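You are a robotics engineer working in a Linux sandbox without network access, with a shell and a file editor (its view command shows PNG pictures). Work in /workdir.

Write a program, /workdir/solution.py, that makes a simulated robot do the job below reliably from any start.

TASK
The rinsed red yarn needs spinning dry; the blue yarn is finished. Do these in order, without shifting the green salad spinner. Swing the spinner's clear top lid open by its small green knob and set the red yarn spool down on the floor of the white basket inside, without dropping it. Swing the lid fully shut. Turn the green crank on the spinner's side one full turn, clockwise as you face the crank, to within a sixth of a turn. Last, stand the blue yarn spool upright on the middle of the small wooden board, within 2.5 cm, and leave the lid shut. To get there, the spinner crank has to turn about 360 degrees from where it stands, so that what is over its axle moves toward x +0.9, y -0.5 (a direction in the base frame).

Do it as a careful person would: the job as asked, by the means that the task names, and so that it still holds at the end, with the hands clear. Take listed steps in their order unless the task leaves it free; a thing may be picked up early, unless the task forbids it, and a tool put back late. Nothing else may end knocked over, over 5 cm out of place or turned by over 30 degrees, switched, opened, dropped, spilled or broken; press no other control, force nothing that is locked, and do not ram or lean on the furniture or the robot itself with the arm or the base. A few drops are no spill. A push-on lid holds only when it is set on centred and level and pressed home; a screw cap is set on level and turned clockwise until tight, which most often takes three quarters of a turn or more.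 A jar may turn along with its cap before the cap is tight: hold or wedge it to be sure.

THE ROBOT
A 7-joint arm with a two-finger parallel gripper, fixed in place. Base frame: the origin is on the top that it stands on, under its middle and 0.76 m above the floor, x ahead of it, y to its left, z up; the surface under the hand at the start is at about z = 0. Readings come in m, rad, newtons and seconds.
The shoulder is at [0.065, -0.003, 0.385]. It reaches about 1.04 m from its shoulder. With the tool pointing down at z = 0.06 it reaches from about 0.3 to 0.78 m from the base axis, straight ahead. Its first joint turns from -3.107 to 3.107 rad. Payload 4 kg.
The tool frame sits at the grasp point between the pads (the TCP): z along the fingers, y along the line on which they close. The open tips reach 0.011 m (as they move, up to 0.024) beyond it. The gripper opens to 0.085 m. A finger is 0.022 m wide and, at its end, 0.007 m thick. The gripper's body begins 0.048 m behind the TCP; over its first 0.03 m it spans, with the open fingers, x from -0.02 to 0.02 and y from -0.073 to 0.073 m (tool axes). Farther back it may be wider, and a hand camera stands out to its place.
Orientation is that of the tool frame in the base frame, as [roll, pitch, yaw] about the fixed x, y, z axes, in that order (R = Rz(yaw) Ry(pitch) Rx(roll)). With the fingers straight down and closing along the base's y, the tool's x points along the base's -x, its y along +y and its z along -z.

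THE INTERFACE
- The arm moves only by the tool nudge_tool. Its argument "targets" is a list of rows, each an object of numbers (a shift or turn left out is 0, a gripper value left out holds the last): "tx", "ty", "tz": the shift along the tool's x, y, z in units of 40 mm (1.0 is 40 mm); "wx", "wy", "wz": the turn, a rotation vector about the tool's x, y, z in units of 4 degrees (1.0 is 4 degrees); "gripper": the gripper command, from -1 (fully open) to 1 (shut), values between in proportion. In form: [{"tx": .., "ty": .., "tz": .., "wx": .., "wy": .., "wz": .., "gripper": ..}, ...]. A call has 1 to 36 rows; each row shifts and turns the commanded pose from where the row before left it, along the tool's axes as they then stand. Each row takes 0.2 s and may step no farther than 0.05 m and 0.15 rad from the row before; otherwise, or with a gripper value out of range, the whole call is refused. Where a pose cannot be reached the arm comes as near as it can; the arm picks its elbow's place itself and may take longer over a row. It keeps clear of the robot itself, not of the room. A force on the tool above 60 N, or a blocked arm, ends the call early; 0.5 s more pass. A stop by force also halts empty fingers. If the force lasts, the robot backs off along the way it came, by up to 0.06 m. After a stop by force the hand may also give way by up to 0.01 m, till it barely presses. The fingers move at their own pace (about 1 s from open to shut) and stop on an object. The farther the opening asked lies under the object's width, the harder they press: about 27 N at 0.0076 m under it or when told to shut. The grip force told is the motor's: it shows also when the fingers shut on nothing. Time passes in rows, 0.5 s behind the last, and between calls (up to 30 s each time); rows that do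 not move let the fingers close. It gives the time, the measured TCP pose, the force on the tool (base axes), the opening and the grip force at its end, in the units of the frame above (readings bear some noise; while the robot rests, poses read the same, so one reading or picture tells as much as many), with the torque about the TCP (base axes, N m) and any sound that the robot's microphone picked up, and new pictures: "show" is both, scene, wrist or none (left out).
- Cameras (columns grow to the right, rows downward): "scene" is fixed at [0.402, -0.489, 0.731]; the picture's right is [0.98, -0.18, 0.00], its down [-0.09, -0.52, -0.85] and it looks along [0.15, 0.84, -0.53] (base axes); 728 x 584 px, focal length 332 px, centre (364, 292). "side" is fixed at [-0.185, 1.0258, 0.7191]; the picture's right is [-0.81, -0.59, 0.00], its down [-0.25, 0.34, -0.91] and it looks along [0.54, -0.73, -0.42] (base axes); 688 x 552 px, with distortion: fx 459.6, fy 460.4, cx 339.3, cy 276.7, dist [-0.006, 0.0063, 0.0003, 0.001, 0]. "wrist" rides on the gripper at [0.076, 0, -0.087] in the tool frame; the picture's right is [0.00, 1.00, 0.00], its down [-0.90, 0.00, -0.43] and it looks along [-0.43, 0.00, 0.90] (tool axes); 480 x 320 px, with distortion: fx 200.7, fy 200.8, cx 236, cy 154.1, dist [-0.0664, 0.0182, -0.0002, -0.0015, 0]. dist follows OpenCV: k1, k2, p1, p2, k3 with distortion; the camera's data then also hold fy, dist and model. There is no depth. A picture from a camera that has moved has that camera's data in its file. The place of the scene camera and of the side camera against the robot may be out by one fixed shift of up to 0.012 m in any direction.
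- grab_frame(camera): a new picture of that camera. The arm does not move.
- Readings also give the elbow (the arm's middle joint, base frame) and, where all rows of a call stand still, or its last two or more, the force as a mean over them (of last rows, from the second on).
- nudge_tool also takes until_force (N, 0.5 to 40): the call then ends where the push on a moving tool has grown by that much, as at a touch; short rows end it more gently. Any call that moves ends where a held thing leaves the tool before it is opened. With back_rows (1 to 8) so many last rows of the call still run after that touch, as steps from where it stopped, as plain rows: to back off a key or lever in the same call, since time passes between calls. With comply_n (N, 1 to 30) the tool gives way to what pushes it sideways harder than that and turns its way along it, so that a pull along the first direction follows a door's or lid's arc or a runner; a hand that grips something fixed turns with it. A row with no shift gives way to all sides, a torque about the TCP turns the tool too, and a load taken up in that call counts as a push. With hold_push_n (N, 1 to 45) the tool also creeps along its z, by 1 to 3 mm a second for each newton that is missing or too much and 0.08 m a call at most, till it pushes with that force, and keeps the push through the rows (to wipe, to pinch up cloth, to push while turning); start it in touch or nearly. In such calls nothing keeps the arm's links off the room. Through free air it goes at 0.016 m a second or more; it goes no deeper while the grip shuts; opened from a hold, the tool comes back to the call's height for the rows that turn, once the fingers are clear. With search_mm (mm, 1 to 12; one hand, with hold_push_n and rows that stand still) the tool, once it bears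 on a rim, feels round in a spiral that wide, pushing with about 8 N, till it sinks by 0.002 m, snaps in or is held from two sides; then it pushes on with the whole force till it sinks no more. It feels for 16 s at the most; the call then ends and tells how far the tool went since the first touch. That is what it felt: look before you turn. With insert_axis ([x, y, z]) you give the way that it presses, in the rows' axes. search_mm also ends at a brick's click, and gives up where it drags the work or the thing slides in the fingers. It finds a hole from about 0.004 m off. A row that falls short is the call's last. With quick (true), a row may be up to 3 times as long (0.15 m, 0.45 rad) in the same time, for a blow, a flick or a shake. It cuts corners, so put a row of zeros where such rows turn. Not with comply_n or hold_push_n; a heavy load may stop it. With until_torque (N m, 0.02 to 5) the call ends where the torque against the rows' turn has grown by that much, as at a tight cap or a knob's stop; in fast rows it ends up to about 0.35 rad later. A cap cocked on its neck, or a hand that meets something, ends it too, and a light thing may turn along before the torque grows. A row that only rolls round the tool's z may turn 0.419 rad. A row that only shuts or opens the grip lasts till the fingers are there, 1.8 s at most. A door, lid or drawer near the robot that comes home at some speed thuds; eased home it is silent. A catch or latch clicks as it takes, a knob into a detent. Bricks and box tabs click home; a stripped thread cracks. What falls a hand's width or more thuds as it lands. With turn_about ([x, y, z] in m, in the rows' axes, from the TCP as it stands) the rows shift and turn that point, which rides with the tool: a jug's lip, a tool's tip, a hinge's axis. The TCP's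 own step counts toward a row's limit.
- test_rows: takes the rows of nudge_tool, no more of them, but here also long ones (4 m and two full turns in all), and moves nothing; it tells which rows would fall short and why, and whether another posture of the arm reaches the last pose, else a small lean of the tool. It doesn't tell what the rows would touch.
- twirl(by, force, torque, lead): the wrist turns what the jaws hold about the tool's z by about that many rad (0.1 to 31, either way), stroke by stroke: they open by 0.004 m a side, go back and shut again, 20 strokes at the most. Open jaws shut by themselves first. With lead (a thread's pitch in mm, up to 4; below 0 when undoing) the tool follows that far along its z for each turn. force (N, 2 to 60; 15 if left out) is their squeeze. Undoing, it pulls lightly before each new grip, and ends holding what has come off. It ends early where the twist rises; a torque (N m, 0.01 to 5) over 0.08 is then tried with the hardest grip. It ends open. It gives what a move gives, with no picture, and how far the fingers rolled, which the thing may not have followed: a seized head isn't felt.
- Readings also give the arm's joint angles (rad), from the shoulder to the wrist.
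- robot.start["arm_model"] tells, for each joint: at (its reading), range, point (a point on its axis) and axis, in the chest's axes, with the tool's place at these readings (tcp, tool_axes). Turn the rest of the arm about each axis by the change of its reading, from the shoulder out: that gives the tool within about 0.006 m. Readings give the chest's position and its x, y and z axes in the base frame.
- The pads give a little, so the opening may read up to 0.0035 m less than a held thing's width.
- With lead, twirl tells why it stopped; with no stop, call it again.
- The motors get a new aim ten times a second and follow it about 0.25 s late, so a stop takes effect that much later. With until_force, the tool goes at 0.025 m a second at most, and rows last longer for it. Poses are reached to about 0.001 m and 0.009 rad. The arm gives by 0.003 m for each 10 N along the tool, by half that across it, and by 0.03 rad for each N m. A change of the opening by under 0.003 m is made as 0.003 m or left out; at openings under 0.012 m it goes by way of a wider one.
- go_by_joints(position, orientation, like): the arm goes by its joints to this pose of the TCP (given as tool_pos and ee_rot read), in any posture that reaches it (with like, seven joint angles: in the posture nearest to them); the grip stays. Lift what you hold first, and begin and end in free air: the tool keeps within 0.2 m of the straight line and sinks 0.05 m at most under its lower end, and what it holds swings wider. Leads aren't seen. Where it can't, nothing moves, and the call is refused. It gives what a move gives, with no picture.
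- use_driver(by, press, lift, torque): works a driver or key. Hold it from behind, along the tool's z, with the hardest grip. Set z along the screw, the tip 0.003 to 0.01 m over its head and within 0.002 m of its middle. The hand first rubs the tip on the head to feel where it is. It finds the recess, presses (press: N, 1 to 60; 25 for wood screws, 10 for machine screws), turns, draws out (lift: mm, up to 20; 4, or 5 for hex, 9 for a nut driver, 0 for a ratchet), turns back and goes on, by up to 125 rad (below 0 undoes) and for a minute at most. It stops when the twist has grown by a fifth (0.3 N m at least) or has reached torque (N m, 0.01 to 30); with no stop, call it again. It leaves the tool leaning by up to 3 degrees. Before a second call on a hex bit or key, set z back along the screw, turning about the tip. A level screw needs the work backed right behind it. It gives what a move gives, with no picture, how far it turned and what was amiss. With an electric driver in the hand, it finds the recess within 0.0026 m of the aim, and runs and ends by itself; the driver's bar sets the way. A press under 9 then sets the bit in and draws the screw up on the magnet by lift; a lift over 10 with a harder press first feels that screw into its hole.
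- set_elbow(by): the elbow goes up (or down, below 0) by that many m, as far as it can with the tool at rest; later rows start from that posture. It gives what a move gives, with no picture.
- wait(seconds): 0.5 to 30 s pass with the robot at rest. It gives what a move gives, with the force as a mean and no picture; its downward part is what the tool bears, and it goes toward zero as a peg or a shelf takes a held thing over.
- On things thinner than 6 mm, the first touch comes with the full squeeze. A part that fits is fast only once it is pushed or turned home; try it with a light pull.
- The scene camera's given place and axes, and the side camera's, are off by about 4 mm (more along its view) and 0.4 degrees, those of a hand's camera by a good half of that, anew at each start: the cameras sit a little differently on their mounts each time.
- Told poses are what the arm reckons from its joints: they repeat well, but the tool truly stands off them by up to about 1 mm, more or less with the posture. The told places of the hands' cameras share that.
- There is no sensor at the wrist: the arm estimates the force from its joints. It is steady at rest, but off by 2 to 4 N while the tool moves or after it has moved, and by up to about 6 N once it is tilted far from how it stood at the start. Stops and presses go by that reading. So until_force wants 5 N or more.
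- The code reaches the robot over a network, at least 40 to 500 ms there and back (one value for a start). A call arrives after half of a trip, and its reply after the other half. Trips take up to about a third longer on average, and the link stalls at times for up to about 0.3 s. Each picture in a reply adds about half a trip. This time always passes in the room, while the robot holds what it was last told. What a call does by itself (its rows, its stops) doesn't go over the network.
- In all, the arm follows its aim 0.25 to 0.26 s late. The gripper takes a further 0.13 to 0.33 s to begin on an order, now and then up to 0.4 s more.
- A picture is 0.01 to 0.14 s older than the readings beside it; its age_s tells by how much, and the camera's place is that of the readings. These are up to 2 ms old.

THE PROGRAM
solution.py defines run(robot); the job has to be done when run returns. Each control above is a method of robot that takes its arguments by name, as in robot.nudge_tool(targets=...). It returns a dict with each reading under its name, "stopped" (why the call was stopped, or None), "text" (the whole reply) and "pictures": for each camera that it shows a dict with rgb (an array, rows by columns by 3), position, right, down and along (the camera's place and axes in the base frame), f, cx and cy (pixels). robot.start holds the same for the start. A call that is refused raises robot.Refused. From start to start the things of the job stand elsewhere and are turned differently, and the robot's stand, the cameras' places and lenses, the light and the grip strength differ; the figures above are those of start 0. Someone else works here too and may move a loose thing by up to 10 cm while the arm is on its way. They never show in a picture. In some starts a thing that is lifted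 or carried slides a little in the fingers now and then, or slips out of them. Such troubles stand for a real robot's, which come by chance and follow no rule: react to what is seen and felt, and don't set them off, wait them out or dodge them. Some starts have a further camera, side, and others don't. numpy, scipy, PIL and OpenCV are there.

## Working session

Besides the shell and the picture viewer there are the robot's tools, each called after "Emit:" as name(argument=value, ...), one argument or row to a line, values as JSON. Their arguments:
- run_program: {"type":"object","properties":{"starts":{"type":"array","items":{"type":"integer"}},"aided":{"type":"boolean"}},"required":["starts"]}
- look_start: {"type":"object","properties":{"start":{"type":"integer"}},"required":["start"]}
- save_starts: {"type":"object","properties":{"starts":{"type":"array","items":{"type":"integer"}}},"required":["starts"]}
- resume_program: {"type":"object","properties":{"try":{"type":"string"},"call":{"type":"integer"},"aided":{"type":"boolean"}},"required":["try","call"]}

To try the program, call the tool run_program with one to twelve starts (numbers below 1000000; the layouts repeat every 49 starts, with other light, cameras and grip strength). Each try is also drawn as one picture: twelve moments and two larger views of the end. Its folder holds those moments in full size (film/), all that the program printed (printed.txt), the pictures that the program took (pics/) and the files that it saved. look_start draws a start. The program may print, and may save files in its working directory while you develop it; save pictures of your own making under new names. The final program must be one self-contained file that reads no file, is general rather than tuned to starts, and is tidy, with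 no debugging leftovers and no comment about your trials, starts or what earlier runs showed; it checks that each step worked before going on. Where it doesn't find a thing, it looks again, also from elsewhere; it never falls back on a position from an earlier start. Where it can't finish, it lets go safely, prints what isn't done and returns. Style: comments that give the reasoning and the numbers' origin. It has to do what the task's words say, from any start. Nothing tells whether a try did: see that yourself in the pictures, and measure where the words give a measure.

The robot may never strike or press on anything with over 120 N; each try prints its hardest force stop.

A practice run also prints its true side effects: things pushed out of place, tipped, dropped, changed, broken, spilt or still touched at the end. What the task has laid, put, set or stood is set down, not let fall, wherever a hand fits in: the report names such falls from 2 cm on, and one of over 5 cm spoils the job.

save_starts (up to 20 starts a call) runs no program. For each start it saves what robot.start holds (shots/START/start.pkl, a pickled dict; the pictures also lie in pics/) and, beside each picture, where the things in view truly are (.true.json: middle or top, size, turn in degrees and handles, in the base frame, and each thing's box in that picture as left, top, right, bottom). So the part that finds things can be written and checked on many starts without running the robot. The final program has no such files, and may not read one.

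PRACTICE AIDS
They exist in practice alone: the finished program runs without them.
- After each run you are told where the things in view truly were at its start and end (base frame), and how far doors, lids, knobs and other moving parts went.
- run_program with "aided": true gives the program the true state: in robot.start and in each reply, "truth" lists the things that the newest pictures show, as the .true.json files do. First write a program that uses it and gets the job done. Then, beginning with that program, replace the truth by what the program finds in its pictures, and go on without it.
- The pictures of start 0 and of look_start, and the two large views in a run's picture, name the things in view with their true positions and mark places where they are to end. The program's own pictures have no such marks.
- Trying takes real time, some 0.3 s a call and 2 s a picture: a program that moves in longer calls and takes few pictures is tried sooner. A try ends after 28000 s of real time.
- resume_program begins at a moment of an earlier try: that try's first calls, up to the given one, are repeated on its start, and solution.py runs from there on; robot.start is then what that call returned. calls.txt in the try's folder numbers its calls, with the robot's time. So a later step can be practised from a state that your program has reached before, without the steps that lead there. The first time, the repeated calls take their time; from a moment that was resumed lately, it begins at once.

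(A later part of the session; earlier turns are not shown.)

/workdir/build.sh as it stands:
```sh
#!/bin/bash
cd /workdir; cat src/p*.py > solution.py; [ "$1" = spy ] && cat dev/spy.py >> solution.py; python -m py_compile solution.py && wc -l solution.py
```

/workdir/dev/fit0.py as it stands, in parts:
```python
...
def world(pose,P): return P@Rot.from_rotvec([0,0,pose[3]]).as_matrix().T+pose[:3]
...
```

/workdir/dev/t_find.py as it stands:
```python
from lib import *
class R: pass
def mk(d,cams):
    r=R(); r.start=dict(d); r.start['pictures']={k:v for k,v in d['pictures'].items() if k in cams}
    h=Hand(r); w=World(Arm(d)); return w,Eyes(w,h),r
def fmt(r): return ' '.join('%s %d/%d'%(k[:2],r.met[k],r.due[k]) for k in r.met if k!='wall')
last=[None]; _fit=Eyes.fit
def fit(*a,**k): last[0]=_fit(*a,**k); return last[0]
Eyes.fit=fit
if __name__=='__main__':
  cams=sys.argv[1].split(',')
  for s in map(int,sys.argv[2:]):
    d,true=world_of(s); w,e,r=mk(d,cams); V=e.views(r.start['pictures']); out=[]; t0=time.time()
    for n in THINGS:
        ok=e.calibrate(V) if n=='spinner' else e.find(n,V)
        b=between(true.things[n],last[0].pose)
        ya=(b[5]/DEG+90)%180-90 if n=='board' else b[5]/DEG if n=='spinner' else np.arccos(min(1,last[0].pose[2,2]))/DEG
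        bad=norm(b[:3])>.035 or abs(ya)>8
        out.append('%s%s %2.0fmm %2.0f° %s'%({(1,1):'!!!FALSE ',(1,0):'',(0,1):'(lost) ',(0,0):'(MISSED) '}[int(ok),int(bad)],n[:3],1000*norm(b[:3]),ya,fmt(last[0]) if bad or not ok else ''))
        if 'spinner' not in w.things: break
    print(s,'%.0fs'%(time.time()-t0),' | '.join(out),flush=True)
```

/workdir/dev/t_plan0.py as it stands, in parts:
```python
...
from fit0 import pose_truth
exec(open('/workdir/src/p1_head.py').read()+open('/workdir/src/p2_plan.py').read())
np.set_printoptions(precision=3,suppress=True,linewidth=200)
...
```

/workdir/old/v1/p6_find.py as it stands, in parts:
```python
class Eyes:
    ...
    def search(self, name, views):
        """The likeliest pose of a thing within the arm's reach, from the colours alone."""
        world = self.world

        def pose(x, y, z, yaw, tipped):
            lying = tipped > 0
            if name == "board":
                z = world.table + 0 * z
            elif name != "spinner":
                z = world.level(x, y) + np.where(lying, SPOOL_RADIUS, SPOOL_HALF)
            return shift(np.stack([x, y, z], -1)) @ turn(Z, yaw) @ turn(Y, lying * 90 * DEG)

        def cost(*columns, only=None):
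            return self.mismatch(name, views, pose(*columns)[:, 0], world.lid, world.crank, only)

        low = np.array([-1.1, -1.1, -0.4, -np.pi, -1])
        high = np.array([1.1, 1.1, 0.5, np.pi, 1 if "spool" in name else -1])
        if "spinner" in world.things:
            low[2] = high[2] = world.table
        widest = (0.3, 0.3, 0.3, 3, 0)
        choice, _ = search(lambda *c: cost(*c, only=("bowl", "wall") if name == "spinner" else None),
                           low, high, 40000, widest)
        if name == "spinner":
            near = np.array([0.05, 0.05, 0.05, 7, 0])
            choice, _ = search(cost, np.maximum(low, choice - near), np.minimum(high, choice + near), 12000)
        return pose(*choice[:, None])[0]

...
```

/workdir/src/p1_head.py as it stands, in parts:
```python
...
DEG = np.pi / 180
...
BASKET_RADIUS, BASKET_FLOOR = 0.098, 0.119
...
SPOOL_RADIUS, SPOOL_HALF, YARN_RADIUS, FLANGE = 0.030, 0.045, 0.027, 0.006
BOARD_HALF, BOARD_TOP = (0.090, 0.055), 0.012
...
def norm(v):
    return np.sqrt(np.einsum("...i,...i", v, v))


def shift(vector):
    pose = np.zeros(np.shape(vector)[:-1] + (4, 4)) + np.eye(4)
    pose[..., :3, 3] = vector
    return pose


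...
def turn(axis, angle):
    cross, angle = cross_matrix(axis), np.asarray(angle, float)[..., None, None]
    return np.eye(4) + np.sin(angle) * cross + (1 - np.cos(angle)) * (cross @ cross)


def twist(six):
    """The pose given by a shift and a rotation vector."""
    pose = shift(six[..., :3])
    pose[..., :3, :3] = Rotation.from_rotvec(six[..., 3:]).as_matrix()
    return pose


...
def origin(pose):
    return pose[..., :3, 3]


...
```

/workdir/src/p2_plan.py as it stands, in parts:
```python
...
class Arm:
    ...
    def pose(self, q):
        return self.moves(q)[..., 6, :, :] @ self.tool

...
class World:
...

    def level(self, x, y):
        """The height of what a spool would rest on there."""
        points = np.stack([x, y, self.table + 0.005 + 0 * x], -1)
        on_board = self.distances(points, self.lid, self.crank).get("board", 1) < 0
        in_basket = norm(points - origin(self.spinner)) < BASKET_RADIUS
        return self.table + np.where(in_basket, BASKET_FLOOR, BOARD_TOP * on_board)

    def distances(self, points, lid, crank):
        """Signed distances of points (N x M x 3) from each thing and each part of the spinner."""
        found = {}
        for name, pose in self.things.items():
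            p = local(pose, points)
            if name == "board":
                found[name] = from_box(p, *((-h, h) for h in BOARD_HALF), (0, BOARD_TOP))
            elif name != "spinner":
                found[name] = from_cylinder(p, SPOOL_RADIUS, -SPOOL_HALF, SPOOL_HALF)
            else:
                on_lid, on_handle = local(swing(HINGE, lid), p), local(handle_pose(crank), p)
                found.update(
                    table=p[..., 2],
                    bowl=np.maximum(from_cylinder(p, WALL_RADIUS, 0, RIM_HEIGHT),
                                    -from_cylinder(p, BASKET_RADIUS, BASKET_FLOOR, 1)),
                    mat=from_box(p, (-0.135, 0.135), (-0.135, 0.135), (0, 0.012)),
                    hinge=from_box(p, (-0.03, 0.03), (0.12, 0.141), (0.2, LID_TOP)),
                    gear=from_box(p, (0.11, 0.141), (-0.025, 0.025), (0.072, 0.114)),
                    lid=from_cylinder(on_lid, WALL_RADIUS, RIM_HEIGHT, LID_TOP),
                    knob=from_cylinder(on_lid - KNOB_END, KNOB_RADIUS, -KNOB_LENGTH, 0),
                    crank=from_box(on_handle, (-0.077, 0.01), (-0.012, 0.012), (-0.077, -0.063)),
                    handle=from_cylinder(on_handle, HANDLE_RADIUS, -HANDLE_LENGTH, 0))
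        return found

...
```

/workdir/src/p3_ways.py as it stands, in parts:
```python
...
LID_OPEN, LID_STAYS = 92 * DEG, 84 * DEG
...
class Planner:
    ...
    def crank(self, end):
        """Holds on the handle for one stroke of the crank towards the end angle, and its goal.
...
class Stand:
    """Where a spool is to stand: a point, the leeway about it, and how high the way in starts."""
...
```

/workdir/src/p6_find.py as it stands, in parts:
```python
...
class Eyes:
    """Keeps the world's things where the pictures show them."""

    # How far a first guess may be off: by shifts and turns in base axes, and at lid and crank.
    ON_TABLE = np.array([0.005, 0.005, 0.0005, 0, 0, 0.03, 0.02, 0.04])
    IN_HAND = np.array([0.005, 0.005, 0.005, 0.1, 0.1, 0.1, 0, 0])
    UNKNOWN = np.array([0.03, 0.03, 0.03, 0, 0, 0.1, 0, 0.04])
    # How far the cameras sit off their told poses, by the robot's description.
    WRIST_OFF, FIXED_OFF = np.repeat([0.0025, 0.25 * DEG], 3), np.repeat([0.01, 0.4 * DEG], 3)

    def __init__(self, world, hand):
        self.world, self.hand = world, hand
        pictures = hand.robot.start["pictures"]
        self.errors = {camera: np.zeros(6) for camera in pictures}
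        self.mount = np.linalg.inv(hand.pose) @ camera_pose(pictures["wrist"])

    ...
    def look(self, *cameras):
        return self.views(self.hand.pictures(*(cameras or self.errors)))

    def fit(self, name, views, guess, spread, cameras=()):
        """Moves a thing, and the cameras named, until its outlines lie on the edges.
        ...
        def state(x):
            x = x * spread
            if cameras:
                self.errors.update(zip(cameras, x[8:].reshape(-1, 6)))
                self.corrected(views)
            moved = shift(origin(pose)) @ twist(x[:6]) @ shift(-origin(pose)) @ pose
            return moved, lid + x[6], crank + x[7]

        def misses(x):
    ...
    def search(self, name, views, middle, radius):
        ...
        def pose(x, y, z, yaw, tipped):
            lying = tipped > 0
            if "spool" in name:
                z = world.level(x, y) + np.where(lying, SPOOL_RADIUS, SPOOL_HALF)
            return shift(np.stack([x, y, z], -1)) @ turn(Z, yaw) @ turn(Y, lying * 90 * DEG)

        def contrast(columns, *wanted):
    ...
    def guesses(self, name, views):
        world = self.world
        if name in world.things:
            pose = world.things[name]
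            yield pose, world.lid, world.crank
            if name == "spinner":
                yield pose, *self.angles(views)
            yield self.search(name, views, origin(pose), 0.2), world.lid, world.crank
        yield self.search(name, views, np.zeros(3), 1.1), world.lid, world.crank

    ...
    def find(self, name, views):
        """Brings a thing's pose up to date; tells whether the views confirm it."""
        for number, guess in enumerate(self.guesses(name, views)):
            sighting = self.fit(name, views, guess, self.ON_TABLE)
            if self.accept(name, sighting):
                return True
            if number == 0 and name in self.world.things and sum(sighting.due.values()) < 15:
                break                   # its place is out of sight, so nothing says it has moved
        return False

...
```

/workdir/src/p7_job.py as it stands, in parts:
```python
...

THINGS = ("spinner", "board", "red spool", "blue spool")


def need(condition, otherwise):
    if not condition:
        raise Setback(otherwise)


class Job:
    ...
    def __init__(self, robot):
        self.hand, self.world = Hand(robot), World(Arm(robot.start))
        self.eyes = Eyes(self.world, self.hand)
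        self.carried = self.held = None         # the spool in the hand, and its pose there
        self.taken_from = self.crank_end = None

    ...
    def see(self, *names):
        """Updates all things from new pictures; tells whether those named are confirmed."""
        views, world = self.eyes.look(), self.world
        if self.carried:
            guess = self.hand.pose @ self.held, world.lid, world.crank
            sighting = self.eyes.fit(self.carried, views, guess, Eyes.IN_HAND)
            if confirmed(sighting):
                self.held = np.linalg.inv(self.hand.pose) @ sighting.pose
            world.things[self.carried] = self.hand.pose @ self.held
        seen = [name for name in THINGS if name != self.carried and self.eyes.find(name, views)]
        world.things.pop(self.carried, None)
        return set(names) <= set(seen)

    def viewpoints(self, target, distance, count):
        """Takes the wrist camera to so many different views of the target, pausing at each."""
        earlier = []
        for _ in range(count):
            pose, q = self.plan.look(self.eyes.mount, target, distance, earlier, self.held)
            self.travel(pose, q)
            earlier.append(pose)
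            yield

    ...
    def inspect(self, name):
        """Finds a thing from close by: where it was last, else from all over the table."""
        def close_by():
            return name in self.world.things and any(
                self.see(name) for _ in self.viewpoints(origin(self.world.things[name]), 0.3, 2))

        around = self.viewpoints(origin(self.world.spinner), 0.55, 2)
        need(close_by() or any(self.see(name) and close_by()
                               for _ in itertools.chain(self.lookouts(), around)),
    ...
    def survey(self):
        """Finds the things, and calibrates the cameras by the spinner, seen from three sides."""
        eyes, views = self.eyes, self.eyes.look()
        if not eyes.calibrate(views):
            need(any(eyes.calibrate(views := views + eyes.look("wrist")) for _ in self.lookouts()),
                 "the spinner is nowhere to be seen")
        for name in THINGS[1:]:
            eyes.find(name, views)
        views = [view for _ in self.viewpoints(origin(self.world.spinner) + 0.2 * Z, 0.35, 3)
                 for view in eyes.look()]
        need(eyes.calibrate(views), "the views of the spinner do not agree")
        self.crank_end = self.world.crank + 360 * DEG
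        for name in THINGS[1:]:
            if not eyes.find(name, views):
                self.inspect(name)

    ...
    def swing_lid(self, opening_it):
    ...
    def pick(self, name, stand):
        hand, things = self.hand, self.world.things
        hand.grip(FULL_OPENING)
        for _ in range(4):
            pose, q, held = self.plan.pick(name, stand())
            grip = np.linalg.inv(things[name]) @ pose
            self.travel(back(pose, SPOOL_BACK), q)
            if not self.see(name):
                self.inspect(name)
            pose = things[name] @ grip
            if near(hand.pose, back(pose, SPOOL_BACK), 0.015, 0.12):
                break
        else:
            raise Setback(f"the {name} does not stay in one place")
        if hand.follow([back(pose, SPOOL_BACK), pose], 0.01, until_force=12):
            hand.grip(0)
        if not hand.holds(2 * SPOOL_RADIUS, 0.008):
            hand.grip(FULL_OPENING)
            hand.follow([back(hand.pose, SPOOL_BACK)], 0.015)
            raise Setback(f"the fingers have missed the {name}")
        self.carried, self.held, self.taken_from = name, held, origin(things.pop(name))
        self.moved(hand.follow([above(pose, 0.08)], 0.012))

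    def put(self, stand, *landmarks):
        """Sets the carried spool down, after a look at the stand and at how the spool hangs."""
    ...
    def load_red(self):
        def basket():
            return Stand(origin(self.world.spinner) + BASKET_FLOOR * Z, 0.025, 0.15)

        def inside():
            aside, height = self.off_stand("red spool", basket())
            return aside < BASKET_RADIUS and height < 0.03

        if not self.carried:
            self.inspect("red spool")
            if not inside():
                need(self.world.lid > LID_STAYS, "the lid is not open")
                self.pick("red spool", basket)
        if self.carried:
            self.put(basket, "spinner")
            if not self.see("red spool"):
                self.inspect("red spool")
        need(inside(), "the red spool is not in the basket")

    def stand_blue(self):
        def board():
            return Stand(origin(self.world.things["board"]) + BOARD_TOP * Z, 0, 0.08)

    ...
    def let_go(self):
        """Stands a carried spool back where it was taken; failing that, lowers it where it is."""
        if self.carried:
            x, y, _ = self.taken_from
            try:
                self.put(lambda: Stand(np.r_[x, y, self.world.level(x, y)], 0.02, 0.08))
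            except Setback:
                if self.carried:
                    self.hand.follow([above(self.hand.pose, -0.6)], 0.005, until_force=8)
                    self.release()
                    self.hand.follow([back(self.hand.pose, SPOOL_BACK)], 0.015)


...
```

Emit:
run_program(
  starts=[0,3],
)

```text
start 0: the program ran to its end; ended at 449 s after 229 calls; force stops 0; side effects: none; picture: runs/012_start0/film.png
truly, at the start (base frame, m): spinner lid middle [0.546, 0.037, 0.246], turned to -0.0 degrees (shut 0.0, open 95.0); yarn spool middle [0.399, 0.273, 0.045], turned 175.0 degrees; spinner basket top [0.549, 0.036, 0.119], turned -118.0 degrees; spinner crank middle [0.467, -0.118, 0.045], turned to -0.0 degrees (shut 0.0, open 360.0); yarn spool middle [0.62, 0.41, 0.045], turned -83.0 degrees; breakfast board middle [0.22, 0.535, 0.006], turned 134.0 degrees
truly, at the end (base frame, m): spinner lid middle [0.547, 0.038, 0.246], turned to -0.0 degrees (shut 0.0, open 95.0); yarn spool middle [0.55, 0.037, 0.164], turned -162.0 degrees; spinner basket top [0.55, 0.037, 0.119], turned -119.0 degrees; spinner crank middle [0.471, -0.119, 0.045], turned to 359.7 degrees (shut 0.0, open 360.0); yarn spool middle [0.221, 0.531, 0.057], turned -108.0 degrees; breakfast board middle [0.22, 0.535, 0.006], turned 134.0 degrees
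truly, parts that move: spinner lid turns from 0 (shut) to 95 (open) degrees: -0 at the start, -0 to 92.7 on the way, -0 at the end; spinner crank turns from 0 (shut) to 360 (open) degrees: -0 at the start, -0.2 to 359.7 on the way, 359.7 at the end; spinner basket turns from 0 (shut) to 360 (open) degrees: -0 at the start, -0 to -0 on the way, 0 at the end; spinner basket turns from 0 (shut) to 360 (open) degrees: 0 at the start, -1.1 to 0 on the way, -1 at the end; spinner basket turns from 0 (shut) to 360 (open) degrees: -1 at the start, -1 to -0.5 on the way, -0.5 at the end; spinner basket turns from 0 (shut) to 360 (open) degrees: 353.4 at the start, 352.9 to 2158.4 on the way, 2158.4 at the end
Trying to set the red spool into the basket: the red spool does not stay in one place.
Trying to stand the blue spool on the board: the blue spool does not stay in one place.
All done.

start 3: the program ran to its end; ended at 343 s after 167 calls; force stops 0; side effects: none; picture: runs/012_start3/film.png
truly, at the start (base frame, m): spinner lid middle [0.354, -0.113, 0.246], turned to -0.0 degrees (shut 0.0, open 95.0); yarn spool middle [0.505, 0.184, 0.045], turned 156.0 degrees; spinner basket top [0.351, -0.112, 0.119], turned 84.0 degrees; spinner crank middle [0.369, 0.061, 0.045], turned to -0.0 degrees (shut 0.0, open 360.0); yarn spool middle [0.692, 0.109, 0.045], turned 75.0 degrees; breakfast board middle [0.66, 0.44, 0.006], turned 89.0 degrees
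truly, at the end (base frame, m): spinner lid middle [0.357, -0.115, 0.246], turned to -0.0 degrees (shut 0.0, open 95.0); yarn spool middle [0.356, -0.116, 0.164], turned 65.0 degrees; spinner crank middle [0.373, 0.059, 0.045], turned to 361.0 degrees (shut 0.0, open 360.0); yarn spool middle [0.661, 0.44, 0.057], turned 150.0 degrees; breakfast board middle [0.66, 0.44, 0.006], turned 89.0 degrees
truly, parts that move: spinner lid turns from 0 (shut) to 95 (open) degrees: -0 at the start, -0 to 91.8 on the way, -0 at the end; spinner crank turns from 0 (shut) to 360 (open) degrees: -0 at the start, -0 to 361 on the way, 361 at the end; spinner basket turns from 0 (shut) to 360 (open) degrees: -0 at the start, -0 to 0.9 on the way, 0.9 at the end; spinner basket turns from 0 (shut) to 360 (open) degrees: 0.9 at the start, 0.9 to 2165.9 on the way, 2165.9 at the end; spinner basket turns from 0 (shut) to 360 (open) degrees: 0.9 at the start, 0.9 to 0.9 on the way, 0.9 at the end; spinner basket turns from 0 (shut) to 360 (open) degrees: 8.7 at the start, 8.7 to 1457.4 on the way, 1457.4 at the end; spinner basket turns from 0 (shut) to 360 (open) degrees: 1457 at the start, 1457 to 2165.9 on the way, 2165.9 at the end
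All done.
```

```bash
cd /workdir && cut -c1-210 runs/012_start0/log.txt | sed -n 1,135p
```

```text
0  start 0 t 0.0 [0.2588, 0.2732, 0.6142] F [0.0, 0.0, 0.0] op 0.0853 0.1 q [1.009, 0.112, 0.086, 1.066, -0.01, 1.965, 2.215] elb 0.000  
   fit spinner OK 3 [0.5448 0.0392 0.0054] yaw -118.0 tilt 0 d 8.7 lid 0.0 crank -0.8 bo 80/80 hi 40/53 ge 18/51 kn 39/39 ha 58/58 {'scene': array([ 0.7, 12.8, 12.9,  1.2,  0.2, -0.7]), 'wrist': array([ 0.1,  0
   fit board OK 3 [0.2205 0.5356 0.0046] yaw -136.3 tilt 0 d 5.6  bo 121/184 
   fit red spool OK 3 [0.3956 0.2776 0.0539] yaw -179.1 tilt 0 d 3.7  to 58/59 fo 6/6 ya 42/47 
   fit blue spool OK 3 [0.6138 0.4138 0.0571] yaw -48.1 tilt 0 d 8.1  to 48/52 fo 8/8 ya 16/35 
4 survey/viewpoints/travel go_by 0 t 13.5 [0.4119, 0.2187, 0.5362] F [-0.4, 1.1, -0.4] op 0.0853 0.0 q [0.665, 0.251, 0.058, 1.154, 0.084, 1.742, 2.26] elb 0.002  
5 survey/viewpoints/travel go_by 0 t 15.1 [0.5265, 0.086, 0.4524] F [-0.3, 2.2, -0.8] op 0.0853 0.0 q [0.342, 0.387, 0.063, 1.241, 0.164, 1.518, 2.318] elb 0.003  
9 survey/viewpoints/travel go_by 0 t 24.2 [0.541, -0.0182, 0.4486] F [1.3, 1.3, 0.6] op 0.0853 0.1 q [-0.12, 0.4, 0.11, 1.243, -0.276, 1.517, -0.262] elb 0.003  
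13 survey/viewpoints/travel go_by 0 t 29.1 [0.5158, -0.0644, 0.4196] F [0.9, 4.0, -0.3] op 0.0853 0.1 q [-0.447, 0.417, -0.023, 1.386, -0.433, 1.473, 0.841] elb 0.004  
14 survey/viewpoints/travel go_by 0 t 33.1 [0.4936, -0.1068, 0.4068] F [2.9, 3.2, -0.5] op 0.0853 0.0 q [-0.744, 0.443, -0.117, 1.511, -0.593, 1.445, 1.946] elb 0.003  
   fit spinner OK 9 [ 0.5485  0.0371 -0.0006] yaw -117.8 tilt 0 d 11.5 lid 0.0 crank -1.2 bo 186/186 hi 177/264 ge 49/155 kn 139/140 ha 176/178 {'scene': array([ 5.5, 21.7, 13.6,  1.4,  0.1, -0.9]), 'wrist': ar
   fit board OK 9 [0.2183 0.536  0.006 ] yaw -136.0 tilt 0 d 2.7  bo 390/467 
   fit red spool OK 9 [0.3974 0.2747 0.0482] yaw 175.8 tilt 0 d 6.6  to 153/158 fo 21/21 ya 110/123 
   fit blue spool OK 9 [0.6173 0.4108 0.0495] yaw -37.2 tilt 0 d 8.8  to 154/171 fo 23/23 ya 69/135 
18 swing_lid/swing nudge 1 t 46.8 [0.4937, -0.1066, 0.4063] F [2.4, 2.8, -0.7] op 0.0504 0.1 q [-0.745, 0.442, -0.119, 1.515, -0.595, 1.44, 1.951] elb 0.000  
19 swing_lid/swing/travel go_by 0 t 49.1 [0.4889, -0.0166, 0.3677] F [0.9, 1.3, -0.8] op 0.0504 0.0 q [-0.564, 0.314, -0.152, 1.791, -0.599, 1.119, 1.778] elb 0.001  
20 swing_lid/swing/travel go_by 0 t 50.9 [0.4517, 0.0526, 0.3283] F [-0.2, 1.8, -1.7] op 0.0504 0.1 q [-0.401, 0.19, -0.202, 2.066, -0.606, 0.796, 1.611] elb 0.001  
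   fit spinner OK 3 [0.5485 0.0367 0.0009] yaw -117.9 tilt 0 d 1.6 lid -0.3 crank -1.0 bo 60/61 hi 74/123 ge 7/38 kn 58/58 ha 44/44 
   fit board OK 3 [0.221  0.5325 0.0005] yaw -136.2 tilt 0 d 7.1  bo 158/203 
   fit red spool OK 3 [0.3989 0.2728 0.0464] yaw 176.3 tilt 0 d 3.1  to 73/75 fo 10/10 ya 50/58 
   fit blue spool OK 3 [0.6173 0.4101 0.0497] yaw -36.9 tilt 0 d 0.7  to 26/36 fo 8/9 ya 21/37 
24 swing_lid/swing nudge 7 t 54.3 [0.466, 0.0735, 0.2797] F [1.7, 1.0, 0.4] op 0.0504 0.0 q [-0.346, 0.304, -0.246, 2.117, -0.661, 0.604, 1.635] elb 0.001  
25 swing_lid/swing nudge 1 t 56.2 [0.4658, 0.0726, 0.2797] F [0.6, 0.2, 1.0] op 0.026 26.5 q [-0.347, 0.302, -0.246, 2.121, -0.665, 0.6, 1.639] elb 0.000  
26 swing_lid/swing nudge 33 t 63.4 [0.6937, -0.0556, 0.4701] F [0.2, 0.9, 0.4] op 0.026 26.4 q [-0.635, 1.086, -0.22, 0.789, -1.215, 1.792, 0.25] elb 0.003  
27 swing_lid/swing nudge 1 t 64.8 [0.6951, -0.0556, 0.4699] F [2.3, 2.4, -0.9] op 0.0504 0.0 q [-0.634, 1.084, -0.218, 0.789, -1.215, 1.787, 0.253] elb 0.000  
28 swing_lid/swing nudge 4 t 66.3 [0.6823, -0.1088, 0.474] F [3.8, 3.9, 0.0] op 0.0504 0.1 q [-0.696, 1.148, -0.222, 0.628, -1.208, 1.888, 0.173] elb 0.002  
   fit spinner OK 3 [0.5526 0.0406 0.0001] yaw -118.2 tilt 0 d 5.7 lid 92.7 crank -3.2 bo 59/60 hi 64/79 ge 5/30 kn 56/68 ha 45/45 
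   fit board OK 3 [ 0.2215  0.5317 -0.0002] yaw -136.1 tilt 0 d 1.2  bo 93/93 
   fit red spool OK 3 [0.3987 0.2727 0.0463] yaw 176.5 tilt 0 d 0.2  to 21/21 fo 5/5 ya 22/22 
   fit blue spool OK 3 [0.6183 0.4087 0.0467] yaw -36.6 tilt 0 d 3.5  to 36/37 fo 7/7 ya 16/40 
32 load_red/inspect/close_by/viewpoints/travel go_by 0 t 69.7 [0.6679, -0.0511, 0.669] F [2.7, 2.3, -0.7] op 0.0504 0.1 q [-0.649, 0.777, -0.208, 0.627, -1.211, 1.77, 0.178] elb 0.002  
33 load_red/inspect/close_by/viewpoints/travel go_by 0 t 71.5 [0.5863, 0.0387, 0.8552] F [2.0, 2.4, -2.0] op 0.0504 0.2 q [-0.595, 0.4, -0.152, 0.632, -1.248, 1.662, 0.199] elb 0.003  
34 load_red/inspect/close_by/viewpoints/travel go_by 0 t 73.6 [0.6363, 0.1544, 0.6213] F [2.1, 1.5, -0.7] op 0.0504 0.0 q [-0.232, 0.564, -0.176, 0.787, -0.801, 1.616, 0.524] elb 0.001  
35 load_red/inspect/close_by/viewpoints/travel go_by 0 t 75.7 [0.5698, 0.259, 0.4013] F [-0.2, 1.1, -0.3] op 0.0504 0.1 q [0.122, 0.726, -0.215, 0.946, -0.347, 1.567, 0.862] elb 0.000  
36 load_red/inspect/close_by/viewpoints/travel go_by 0 t 77.8 [0.4658, 0.2961, 0.2401] F [-0.3, 1.3, -0.3] op 0.0504 0.0 q [0.471, 0.888, -0.26, 1.108, 0.112, 1.513, 1.204] elb 0.001  
   fit spinner OK 3 [ 0.5522  0.0409 -0.0003] yaw -117.2 tilt 0 d 0.6 lid 92.7 crank -0.8 bo 73/79 hi 41/49 ge 5/36 kn 15/27 ha 44/44 
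   fit board OK 3 [0.2182 0.5362 0.0064] yaw -136.1 tilt 0 d 8.7  bo 118/126 
   fit red spool OK 3 [0.3997 0.2748 0.0467] yaw 176.1 tilt 0 d 2.4  to 77/87 fo 13/13 ya 51/61 
   fit blue spool OK 3 [0.6175 0.4115 0.0528] yaw -36.7 tilt 0 d 6.7  to 49/54 fo 31/36 ya 14/51 
40 load_red/pick nudge 1 t 80.7 [0.466, 0.296, 0.2404] F [-0.2, 1.2, -0.3] op 0.0853 0.1 q [0.471, 0.888, -0.26, 1.108, 0.112, 1.513, 1.204] elb 0.000  
41 load_red/pick/travel go_by 0 t 83.6 [0.4341, 0.3008, 0.1999] F [0.6, 1.7, -1.3] op 0.0853 0.0 q [0.6, 0.782, -0.136, 1.417, 0.101, 1.175, 0.833] elb 0.003  
42 load_red/pick/travel go_by 0 t 85.5 [0.4026, 0.2858, 0.1729] F [-0.5, 1.8, -1.4] op 0.0853 0.1 q [0.738, 0.677, 0.009, 1.726, 0.07, 0.836, 0.478] elb 0.002  
   fit spinner OK 3 [ 0.5528  0.0413 -0.0006] yaw -117.2 tilt 0 d 0.8 lid 92.6 crank -0.6 bo 93/97 hi 29/29 ge 4/36 kn 8/20 ha 44/45 
   fit board OK 3 [0.2181 0.5363 0.0064] yaw -136.0 tilt 0 d 0.1  bo 116/126 
   fit red spool OK 3 [0.399  0.275  0.0468] yaw -150.3 tilt 0 d 0.7  to 99/104 fo 30/30 ya 63/69 
   fit blue spool OK 3 [0.6131 0.4135 0.0528] yaw -36.9 tilt 0 d 4.9  to 33/36 fo 6/6 ya 13/22 
46 load_red/pick/travel go_by 0 t 88.9 [0.4015, 0.2837, 0.1728] F [-0.6, 1.8, -0.1] op 0.0853 0.1 q [0.717, 0.663, -0.016, 1.754, 0.089, 0.803, 0.545] elb 0.002  
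   fit spinner OK 3 [ 0.5528  0.0411 -0.0006] yaw -117.3 tilt 0 d 0.1 lid 92.6 crank -0.8 bo 91/96 hi 29/29 ge 4/36 kn 8/22 ha 44/45 
   fit board OK 3 [0.2181 0.5362 0.0064] yaw -136.1 tilt 0 d 0.1  bo 113/122 
   fit red spool OK 3 [0.3988 0.2748 0.0469] yaw -115.0 tilt 0 d 0.4  to 95/105 fo 22/22 ya 60/69 
   fit blue spool OK 3 [0.612  0.414  0.0528] yaw -36.9 tilt 0 d 1.2  to 32/36 fo 8/8 ya 11/22 
50 load_red/pick/travel go_by 0 t 92.7 [0.3998, 0.2824, 0.1743] F [0.5, 0.9, 0.2] op 0.0853 0.1 q [0.81, 0.641, 0.133, 1.794, -0.051, 0.757, 0.784] elb 0.005  
   fit spinner OK 3 [ 0.5528  0.0411 -0.0005] yaw -117.3 tilt 0 d 0.1 lid 92.6 crank -0.7 bo 90/94 hi 29/29 ge 4/36 kn 10/25 ha 44/45 
   fit board OK 3 [0.2181 0.5363 0.0064] yaw -136.1 tilt 0 d 0.1  bo 114/121 
   fit red spool OK 3 [0.3985 0.275  0.0472] yaw -107.1 tilt 0 d 0.5  to 99/105 fo 26/26 ya 60/66 
   fit blue spool OK 3 [0.6126 0.4137 0.0529] yaw -37.0 tilt 0 d 0.7  to 33/36 fo 7/7 ya 13/22 
54 load_red/pick/travel go_by 0 t 96.6 [0.3973, 0.2818, 0.1741] F [-0.5, 0.1, -1.7] op 0.0853 0.1 q [0.824, 0.634, 0.136, 1.815, -0.038, 0.735, 1.038] elb 0.007  
   fit spinner OK 3 [ 0.5524  0.0407 -0.0005] yaw -117.0 tilt 0 d 0.6 lid 92.7 crank -0.2 bo 78/81 hi 29/29 ge 6/37 kn 12/27 ha 45/45 
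   fit board OK 3 [0.218  0.5362 0.0064] yaw -136.1 tilt 0 d 0.1  bo 114/121 
   fit red spool OK 3 [0.3981 0.2752 0.0476] yaw -63.3 tilt 0 d 0.6  to 100/105 fo 23/23 ya 61/66 
   fit blue spool OK 3 [0.6155 0.4115 0.0525] yaw -37.0 tilt 0 d 3.6  to 32/36 fo 31/37 ya 28/44 
58 load_red/inspect/close_by/viewpoints/travel go_by 0 t 99.7 [0.3857, 0.3043, 0.251] F [0.3, 2.1, 0.4] op 0.0853 0.1 q [0.794, 0.548, -0.099, 1.672, 0.248, 1.025, 1.023] elb 0.003  
   fit spinner OK 3 [ 0.5525  0.0412 -0.0007] yaw -116.9 tilt 0 d 0.5 lid 92.7 crank -0.1 bo 97/99 hi 29/29 ge 6/62 kn 8/20 ha 50/51 
   fit board OK 3 [0.2181 0.5364 0.0065] yaw -136.0 tilt 0 d 0.2  bo 119/126 
   fit red spool OK 3 [0.3979 0.2756 0.048 ] yaw -81.2 tilt 0 d 0.6  to 87/87 fo 16/16 ya 56/60 
   fit blue spool OK 3 [0.6153 0.4118 0.0505] yaw -50.5 tilt 0 d 2.0  to 81/87 fo 23/23 ya 34/61 
62 load_red/pick/travel go_by 0 t 103.9 [0.3934, 0.2842, 0.1753] F [-0.5, 1.4, -1.1] op 0.0853 0.1 q [0.887, 0.625, 0.178, 1.833, -0.024, 0.716, 1.323] elb 0.006  
   fit spinner OK 3 [ 0.5527  0.0412 -0.0004] yaw -117.3 tilt 0 d 0.3 lid 92.6 crank -1.1 bo 97/99 hi 29/29 ge 6/45 kn 14/29 ha 53/54 
   fit board OK 3 [0.218  0.5361 0.0064] yaw -136.1 tilt 0 d 0.3  bo 111/118 
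   fit red spool OK 3 [0.398  0.2752 0.0476] yaw -39.5 tilt 0 d 0.6  to 102/104 fo 23/23 ya 63/67 
   fit blue spool OK 3 [0.6167 0.4111 0.0496] yaw -40.8 tilt 0 d 1.8  to 44/55 fo 31/32 ya 47/65 
66 load_red/pick/travel go_by 0 t 109.8 [0.4016, 0.2839, 0.1735] F [-1.6, 1.1, -1.1] op 0.0853 0.0 q [0.677, 0.667, -0.061, 1.745, 0.105, 0.815, 0.403] elb 0.001  
   fit spinner OK 3 [ 0.553   0.0413 -0.0006] yaw -117.4 tilt 0 d 0.3 lid 92.6 crank -0.9 bo 91/95 hi 29/29 ge 4/37 kn 8/20 ha 44/45 
   fit board OK 3 [0.2181 0.5363 0.0065] yaw -136.0 tilt 0 d 0.3  bo 116/128 
   fit red spool OK 3 [0.3991 0.2753 0.0472] yaw -4.3 tilt 0 d 1.3  to 94/104 fo 26/26 ya 57/67 
   fit blue spool OK 3 [0.6133 0.4134 0.0521] yaw -40.8 tilt 0 d 4.8  to 33/36 fo 8/8 ya 11/22 
70 load_red/pick/travel go_by 0 t 113.4 [0.4018, 0.2861, 0.1734] F [-1.0, 2.3, -0.5] op 0.0853 0.0 q [0.712, 0.668, -0.026, 1.74, 0.093, 0.817, 0.517] elb 0.004  
   fit spinner OK 3 [ 0.553   0.0412 -0.0006] yaw -117.3 tilt 0 d 0.1 lid 92.6 crank -0.7 bo 93/97 hi 29/29 ge 4/36 kn 8/20 ha 44/45 
   fit board OK 3 [0.218  0.5362 0.0064] yaw -136.1 tilt 0 d 0.2  bo 114/124 
   fit red spool OK 3 [0.3989 0.275  0.047 ] yaw -4.7 tilt 0 d 0.5  to 98/104 fo 24/24 ya 61/68 
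   fit blue spool OK 3 [0.6132 0.4134 0.0522] yaw -40.8 tilt 0 d 0.2  to 31/36 fo 8/8 ya 13/23 
74 load_red/pick nudge 11 t 119.8 [0.3992, 0.2739, 0.0734] F [0.3, 1.8, -0.5] op 0.0853 0.1 q [0.717, 0.855, -0.005, 1.81, 0.127, 0.564, 0.483] elb 0.000  
75 load_red/pick nudge 1 t 121.8 [0.3992, 0.2737, 0.0733] F [0.4, 1.8, -0.5] op 0.0584 25.9 q [0.717, 0.855, -0.005, 1.81, 0.126, 0.564, 0.483] elb 0.000  
76 load_red/pick nudge 7 t 123.8 [0.3985, 0.2749, 0.1538] F [-0.2, 2.1, -1.7] op 0.0584 26.4 q [0.695, 0.693, -0.037, 1.784, 0.115, 0.756, 0.504] elb 0.002  
77 load_red/put/travel go_by 0 t 127.7 [0.4035, 0.3555, 0.3099] F [-0.7, 0.7, -1.2] op 0.0584 26.8 q [0.424, 0.613, -0.291, 1.414, -0.183, 1.232, 1.283] elb 0.004  
78 load_red/put/travel go_by 0 t 130.4 [0.5532, 0.0425, 0.34] F [0.0, 0.8, -1.2] op 0.0584 26.9 q [0.237, 0.497, 0.145, 1.421, 0.035, 1.232, 1.503] elb 0.003  
   fit red spool OK 3 [0.5518 0.0493 0.3112] yaw -91.4 tilt 11 d 7.6  to 76/79 fo 27/53 ya 78/86 
   fit spinner OK 3 [ 0.5529  0.0406 -0.    ] yaw -117.3 tilt 0 d 0.8 lid 92.5 crank -0.5 bo 62/62 hi 65/89 ge 6/36 kn 8/20 ha 44/44 
   fit board OK 3 [0.2182 0.5364 0.0065] yaw -136.1 tilt 0 d 0.3  bo 119/126 
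   fit blue spool OK 3 [0.6138 0.4126 0.0522] yaw -40.8 tilt 0 d 1.0  to 21/21 fo 1/1 ya 13/23 
82 load_red/put/travel go_by 0 t 134.9 [0.5538, 0.0385, 0.3432] F [-0.6, 1.1, -1.0] op 0.0584 26.6 q [0.26, 0.503, 0.017, 1.435, 0.286, 1.244, 1.326] elb 0.001  
   fit red spool OK 3 [0.5532 0.0397 0.3143] yaw -90.4 tilt 0 d 0.8  to 77/77 fo 30/51 ya 82/86 
   fit spinner OK 3 [ 0.5526  0.0405 -0.    ] yaw -117.3 tilt 0 d 0.3 lid 92.6 crank -0.8 bo 63/63 hi 73/106 ge 6/36 kn 8/22 ha 45/45 
   fit board OK 3 [0.2182 0.5363 0.0065] yaw -136.1 tilt 0 d 0.1  bo 119/126 
   fit blue spool OK 3 [0.6122 0.4139 0.0521] yaw -40.7 tilt 0 d 2.0  to 20/21 fo 8/8 ya 10/22 
86 load_red/put nudge 11 t 139.2 [0.5541, 0.0378, 0.2231] F [0.5, 1.1, -1.2] op 0.0584 26.4 q [0.271, 0.644, 0.026, 1.621, 0.349, 0.927, 1.23] elb 0.001  
87 load_red/put nudge 22 t 143.6 [0.5552, 0.0384, 0.1933] F [-0.5, 1.3, 0.5] op 0.0584 26.7 q [0.271, 0.693, 0.028, 1.644, 0.36, 0.857, 1.206] elb 0.000 stopped in row 19: the force on the tool changed by as mu
88 load_red/put/release nudge 1 t 145.0 [0.5544, 0.0385, 0.1934] F [-0.3, 1.5, -0.1] op 0.0853 0.0 q [0.271, 0.691, 0.028, 1.648, 0.36, 0.855, 1.204] elb 0.000  
89 load_red/put nudge 7 t 147.1 [0.5488, 0.067, 0.2898] F [-1.1, 0.5, -1.3] op 0.0853 0.0 q [0.305, 0.56, -0.009, 1.525, 0.323, 1.115, 1.232] elb 0.002  
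   fit spinner OK 3 [ 0.5523  0.0406 -0.0001] yaw -117.5 tilt 0 d 0.4 lid 92.6 crank -1.8 bo 63/63 hi 55/91 ge 6/36 kn 8/20 ha 44/44 
   fit board OK 3 [0.2181 0.5364 0.0066] yaw -136.1 tilt 0 d 0.2  bo 119/126 
   fit red spool OK 3 [0.5539 0.0407 0.1637] yaw -75.0 tilt 0 d 1.7  to 97/103 fo 10/28 ya 54/81 
   fit blue spool OK 3 [0.6135 0.4132 0.0522] yaw -41.1 tilt 0 d 1.5  to 28/31 fo 6/6 ya 13/23 
93 swing_lid/swing nudge 1 t 150.0 [0.5489, 0.0665, 0.2892] F [-1.1, 0.6, -1.3] op 0.0504 0.0 q [0.304, 0.56, -0.009, 1.525, 0.325, 1.115, 1.232] elb 0.000  
94 swing_lid/swing/travel go_by 0 t 153.1 [0.5588, 0.1146, 0.432] F [0.7, 1.5, 0.4] op 0.05 0.1 q [-0.028, 0.442, -0.234, 1.237, -0.079, 1.393, 0.679] elb 0.003  
95 swing_lid/swing/travel go_by 0 t 155.5 [0.6605, 0.2041, 0.5762] F [0.7, 0.3, -1.6] op 0.0504 0.0 q [-0.237, 0.648, -0.424, 0.827, -0.62, 1.447, 0.41] elb 0.003  
96 swing_lid/swing/travel go_by 0 t 157.8 [0.704, 0.1072, 0.8093] F [3.1, 4.9, -2.3] op 0.0504 0.0 q [-0.461, 0.85, -0.675, 0.436, -1.11, 1.466, 0.136] elb 0.004  
97 swing_lid/swing/travel go_by 0 t 159.6 [0.7381, -0.2116, 0.4527] F [2.7, 3.1, 0.0] op 0.0504 0.1 q [-0.82, 1.145, -0.339, 0.586, -1.031, 1.59, -0.007] elb 0.001  
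98 swing_lid/swing/travel go_by 0 t 160.9 [0.6872, -0.1045, 0.4745] F [2.7, 3.4, -0.5] op 0.0504 0.0 q [-0.757, 1.136, -0.44, 0.689, -1.021, 1.766, 0.152] elb 0.003  
   fit spinner OK 3 [ 0.5528  0.0408 -0.0001] yaw -118.2 tilt 0 d 0.6 lid 92.6 crank -3.2 bo 51/52 hi 65/79 ge 5/27 kn 59/71 ha 45/45 
   fit board OK 3 [ 0.2217  0.5315 -0.0007] yaw -136.1 tilt 0 d 9.5  bo 92/92 
   fit red spool OK 3 [0.553  0.0401 0.1623] yaw -74.9 tilt 0 d 1.8  to 52/58 fo 1/15 ya 25/62 
   fit blue spool OK 3 [0.6192 0.4084 0.0465] yaw -41.1 tilt 0 d 9.4  to 36/37 fo 7/7 ya 18/41 
102 swing_lid/swing nudge 7 t 164.5 [0.7002, -0.0518, 0.4686] F [3.2, 2.1, -0.6] op 0.0504 0.1 q [-0.714, 1.08, -0.452, 0.848, -1.035, 1.641, 0.227] elb 0.001  
103 swing_lid/swing nudge 1 t 166.6 [0.7, -0.052, 0.4695] F [3.8, 2.1, 2.6] op 0.0256 26.7 q [-0.714, 1.08, -0.452, 0.848, -1.035, 1.641, 0.227] elb 0.000  
104 swing_lid/swing nudge 33 t 173.8 [0.4708, 0.0778, 0.281] F [2.5, 2.2, -0.3] op 0.0256 26.9 q [-0.686, 0.377, -0.637, 2.14, -0.597, 0.492, 1.583] elb 0.009  
105 swing_lid/swing nudge 1 t 175.3 [0.47, 0.0777, 0.2802] F [0.7, 1.6, 0.0] op 0.05 0.1 q [-0.675, 0.372, -0.63, 2.142, -0.588, 0.49, 1.571] elb 0.000  
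106 swing_lid/swing nudge 4 t 176.7 [0.453, 0.053, 0.3271] F [1.0, 2.2, 0.5] op 0.05 0.0 q [-0.792, 0.236, -0.623, 2.098, -0.585, 0.707, 1.588] elb 0.001  
   fit spinner OK 3 [0.5502 0.0387 0.0008] yaw -116.7 tilt 0 d 3.5 lid -0.3 crank -1.3 bo 63/63 hi 73/121 ge 6/37 kn 56/56 ha 44/45 
   fit board OK 3 [0.2212 0.5323 0.0002] yaw -136.1 tilt 0 d 1.4  bo 159/205 
   fit red spool NO 3 [0.5508 0.0374 0.1645] yaw -74.9 tilt 0 d 4.2  to 6/94 fo 0/12 ya 2/56 
   fit red spool NO 3 [0.4684 0.034  0.1648] yaw -62.9 tilt 0 d 6.0  to 14/86 fo 1/12 ya 0/44 
   fit red spool NO 3 [0.258  0.5142 0.0428] yaw 21.2 tilt 90 d 2.4  to 4/26 fo 2/27 ya 0/101 
   fit blue spool OK 3 [0.6191 0.409  0.0476] yaw -41.6 tilt 0 d 1.2  to 22/40 fo 12/12 ya 27/47 
110 turn_crank/swing nudge 1 t 183.1 [0.4531, 0.0533, 0.3267] F [1.1, 2.2, 0.4] op 0.036 0.0 q [-0.791, 0.237, -0.623, 2.098, -0.585, 0.707, 1.588] elb 0.000  
111 turn_crank/swing/travel go_by 0 t 185.8 [0.5698, 0.0988, 0.4733] F [2.2, 1.9, -0.3] op 0.036 0.1 q [-0.799, 0.323, -0.628, 1.803, -0.991, 0.92, 1.127] elb 0.004  
112 turn_crank/swing/travel go_by 0 t 188.7 [0.5822, -0.1781, 0.3261] F [1.3, 1.7, -0.2] op 0.036 0.1 q [-0.946, 0.644, -0.197, 1.747, -1.114, 1.007, 0.48] elb 0.003  
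113 turn_crank/swing/travel go_by 0 t 191.5 [0.4286, -0.3861, 0.1416] F [0.8, 2.0, -0.9] op 0.036 0.0 q [-1.052, 0.949, 0.284, 1.686, -1.243, 1.107, -0.171] elb 0.004  
114 turn_crank/swing/travel go_by 0 t 193.3 [0.4339, -0.1773, 0.0777] F [3.1, 1.3, -0.4] op 0.036 0.0 q [-0.988, 1.019, -0.03, 1.902, -1.042, 0.845, -0.047] elb 0.002  
   fit spinner OK 3 [0.5502 0.0389 0.0006] yaw -116.8 tilt 0 d 0.2 lid -0.5 crank -0.8 bo 80/98 hi 40/63 ge 11/57 kn 28/28 ha 64/64 
   fit board OK 3 [0.221  0.5322 0.0005] yaw -136.1 tilt 0 d 0.3  bo 130/180 
   fit red spool NO 3 [0.5462 0.0404 0.1621] yaw -74.8 tilt 0 d 6.9  to 6/42 fo 0/10 ya 13/76 
   fit red spool NO 3 [0.5312 0.0388 0.1502] yaw -31.4 tilt 90 d 19.8  to 12/48 fo 0/35 ya 19/84 
   fit red spool NO 3 [0.5369 0.0392 0.151 ] yaw -40.2 tilt 90 d 16.5  to 11/45 fo 0/37 ya 10/74 
   fit blue spool OK 3 [0.6145 0.4127 0.052 ] yaw -41.7 tilt 0 d 7.4  to 31/36 fo 6/6 ya 14/22 
```

```bash
cd /workdir && tail -1 runs/012_start0/log.txt runs/012_start3/log.txt 2>/dev/null; grep -h cpu runs/012_*/log.txt; python - <<'EOF'
f='/workdir/src/p2_plan.py'; s=open(f).read()
a=s.index('    def level(self'); b=s.index('    def distances(self')
s=s[:a]+'''    def resting(self, name, x, y, yaw, lying):
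        """Poses of a thing at rest at these places; a spool may be in the basket or on the board."""
        points = np.stack([x, y, self.table + 0 * x], -1)
        if "spool" in name:
            on_board = self.distances(points + 0.005 * Z, self.lid, self.crank).get("board", 1) < 0
            in_basket = norm(points - origin(self.spinner)) < BASKET_RADIUS
            points[..., 2] += (np.where(in_basket, BASKET_FLOOR, BOARD_TOP * on_board)
                               + np.where(lying, SPOOL_RADIUS, SPOOL_HALF))
        return shift(points) @ turn(Z, yaw) @ turn(Y, lying * 90 * DEG)

    def settled(self, name, pose):
        """The pose at rest that is nearest to the given one."""
        lying = abs(pose[2:3, 2]) < 0.7
        heading = pose[:, 2 if lying[0] else 0]
        return self.resting(name, *pose[:2, 3:], np.arctan2(heading[1], heading[0]), lying)[0]

'''+s[b:]
open(f,'w').write(s)

f='/workdir/src/p6_find.py'; s=open(f).read()
a=s.index('    # How far a first guess'); b=s.index('    # How far the cameras')
s=s[:a]+'''    # How far a guess may be off: by shifts and turns in the thing's axes, and at lid and crank.
    UNKNOWN = np.array([0.03, 0.03, 0.03, 0, 0, 0.1, 0, 0.04])
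    FLAT = np.array([0.005, 0.005, 0, 0, 0, 0.03, 0.02, 0.04])
    UPRIGHT = np.array([0.005, 0.005, 0, 0, 0, 0, 0, 0])
    LYING = np.array([0, 0.005, 0.005, 0.1, 0, 0, 0, 0])
    IN_HAND = np.array([0.005, 0.005, 0.005, 0.1, 0.1, 0, 0, 0])
'''+s[b:]
s=s.replace('''            moved = shift(origin(pose)) @ twist(x[:6]) @ shift(-origin(pose)) @ pose
            return moved, lid + x[6], crank + x[7]
''','''            return pose @ twist(x[:6]), lid + x[6], crank + x[7]
''')
s=s.replace('''            lying = tipped > 0
            if "spool" in name:
                z = world.level(x, y) + np.where(lying, SPOOL_RADIUS, SPOOL_HALF)
            return shift(np.stack([x, y, z], -1)) @ turn(Z, yaw) @ turn(Y, lying * 90 * DEG)
''','''            if "spinner" in world.things:
                return world.resting(name, x, y, yaw, tipped > 0)
            return shift(np.stack([x, y, z], -1)) @ turn(Z, yaw)
''')
s=s.replace('''            pose = world.things[name]
            yield pose, world.lid''','''            pose = world.settled(name, world.things[name])
            yield pose, world.lid''')
s=s.replace('''            sighting = self.fit(name, views, guess, self.ON_TABLE)
''','''            lying = guess[0][2, 2] < 0.5
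            spread = self.FLAT if "spool" not in name else self.LYING if lying else self.UPRIGHT
            sighting = self.fit(name, views, guess, spread)
''')
open(f,'w').write(s)

f='/workdir/src/p7_job.py'; s=open(f).read()
s=s.replace('''THINGS = ("spinner", "board", "red spool", "blue spool")


''','')
s=s.replace('''        self.carried = self.held = None         # the spool''','''        self.loose = ["board", "red spool", "blue spool"]       # what to keep an eye on
        self.carried = self.held = None         # the spool''')
s=s.replace('''        seen = [name for name in THINGS if name != self.carried and self.eyes.find(name, views)]
''','''        seen = [name for name in ["spinner", *self.loose]
                if name != self.carried and self.eyes.find(name, views)]
''')
s=s.replace('THINGS[1:]','self.loose')
s=s.replace('''            return name in self.world.things and any(
                self.see(name) for _ in self.viewpoints(origin(self.world.things[name]), 0.3, 2))

        around = self.viewpoints(origin(self.world.spinner), 0.55, 2)
''','''            return name in self.world.things and any(
                self.see(name) for _ in self.viewpoints(name, 0.3, 2))

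        around = self.viewpoints("spinner", 0.5, 2)
''')
s=s.replace('''    def viewpoints(self, target, distance, count):
        """Takes the wrist camera to so many different views of the target, pausing at each."""
        earlier = []
''','''    def viewpoints(self, name, distance, count):
        """Takes the wrist camera to so many different views of a thing, pausing at each."""
        target, earlier = origin(self.world.things[name]) + (name == "spinner") * 0.2 * Z, []
''')
s=s.replace('''        views = [view for _ in self.viewpoints(origin(self.world.spinner) + 0.2 * Z, 0.35, 3)
                 for view in eyes.look()]
''','''        views = [view for _ in self.viewpoints("spinner", 0.35, 3) for view in eyes.look()]
''')
s=s.replace('''        if not self.carried:
            self.inspect("red spool")
            if not inside():
                need(self.world.lid > LID_STAYS, "the lid is not open")
                self.pick("red spool", basket)
''','''        if self.world.lid < LID_STAYS:
            self.let_go()
            self.swing_lid(True)
        if not self.carried:
            self.inspect("red spool")
            if not inside():
                self.pick("red spool", basket)
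''')
s=s.replace('''        need(inside(), "the red spool is not in the basket")
''','''        need(inside(), "the red spool is not in the basket")
        self.loose.remove("red spool")
''')
s=s.replace('''            x, y, _ = self.taken_from
            try:
                self.put(lambda: Stand(np.r_[x, y, self.world.level(x, y)], 0.02, 0.08))
''','''            try:
                self.put(lambda: Stand(self.taken_from, 0.02, 0.08))
''')
s=s.replace('''        self.carried, self.held, self.taken_from = name, held, origin(things.pop(name))
''','''        self.carried, self.held = name, held
        self.taken_from = origin(self.world.settled(name, shift(origin(things.pop(name))))) - SPOOL_HALF * Z
''')
open(f,'w').write(s)
EOF
sed -i "s/for n in THINGS:/for n in ('spinner','board','red spool','blue spool'):/" dev/t_find.py; export OMP_NUM_THREADS=1; python dev/t_find.py scene,wrist,side 0 6 18; ./build.sh spy
```

```text
cpu 139.297446312
cpu 93.89374663199999
0 13s spi 10mm -1°  | boa  7mm -1°  | red  8mm  0°  | blu  9mm  0° 
6 13s spi 13mm -0°  | boa 11mm  0°  | red 11mm  0°  | blu 10mm  0° 
18 12s spi 13mm  0°  | boa 11mm  0°  | red 12mm  0°  | blu 10mm  0° 
1307 solution.py
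```

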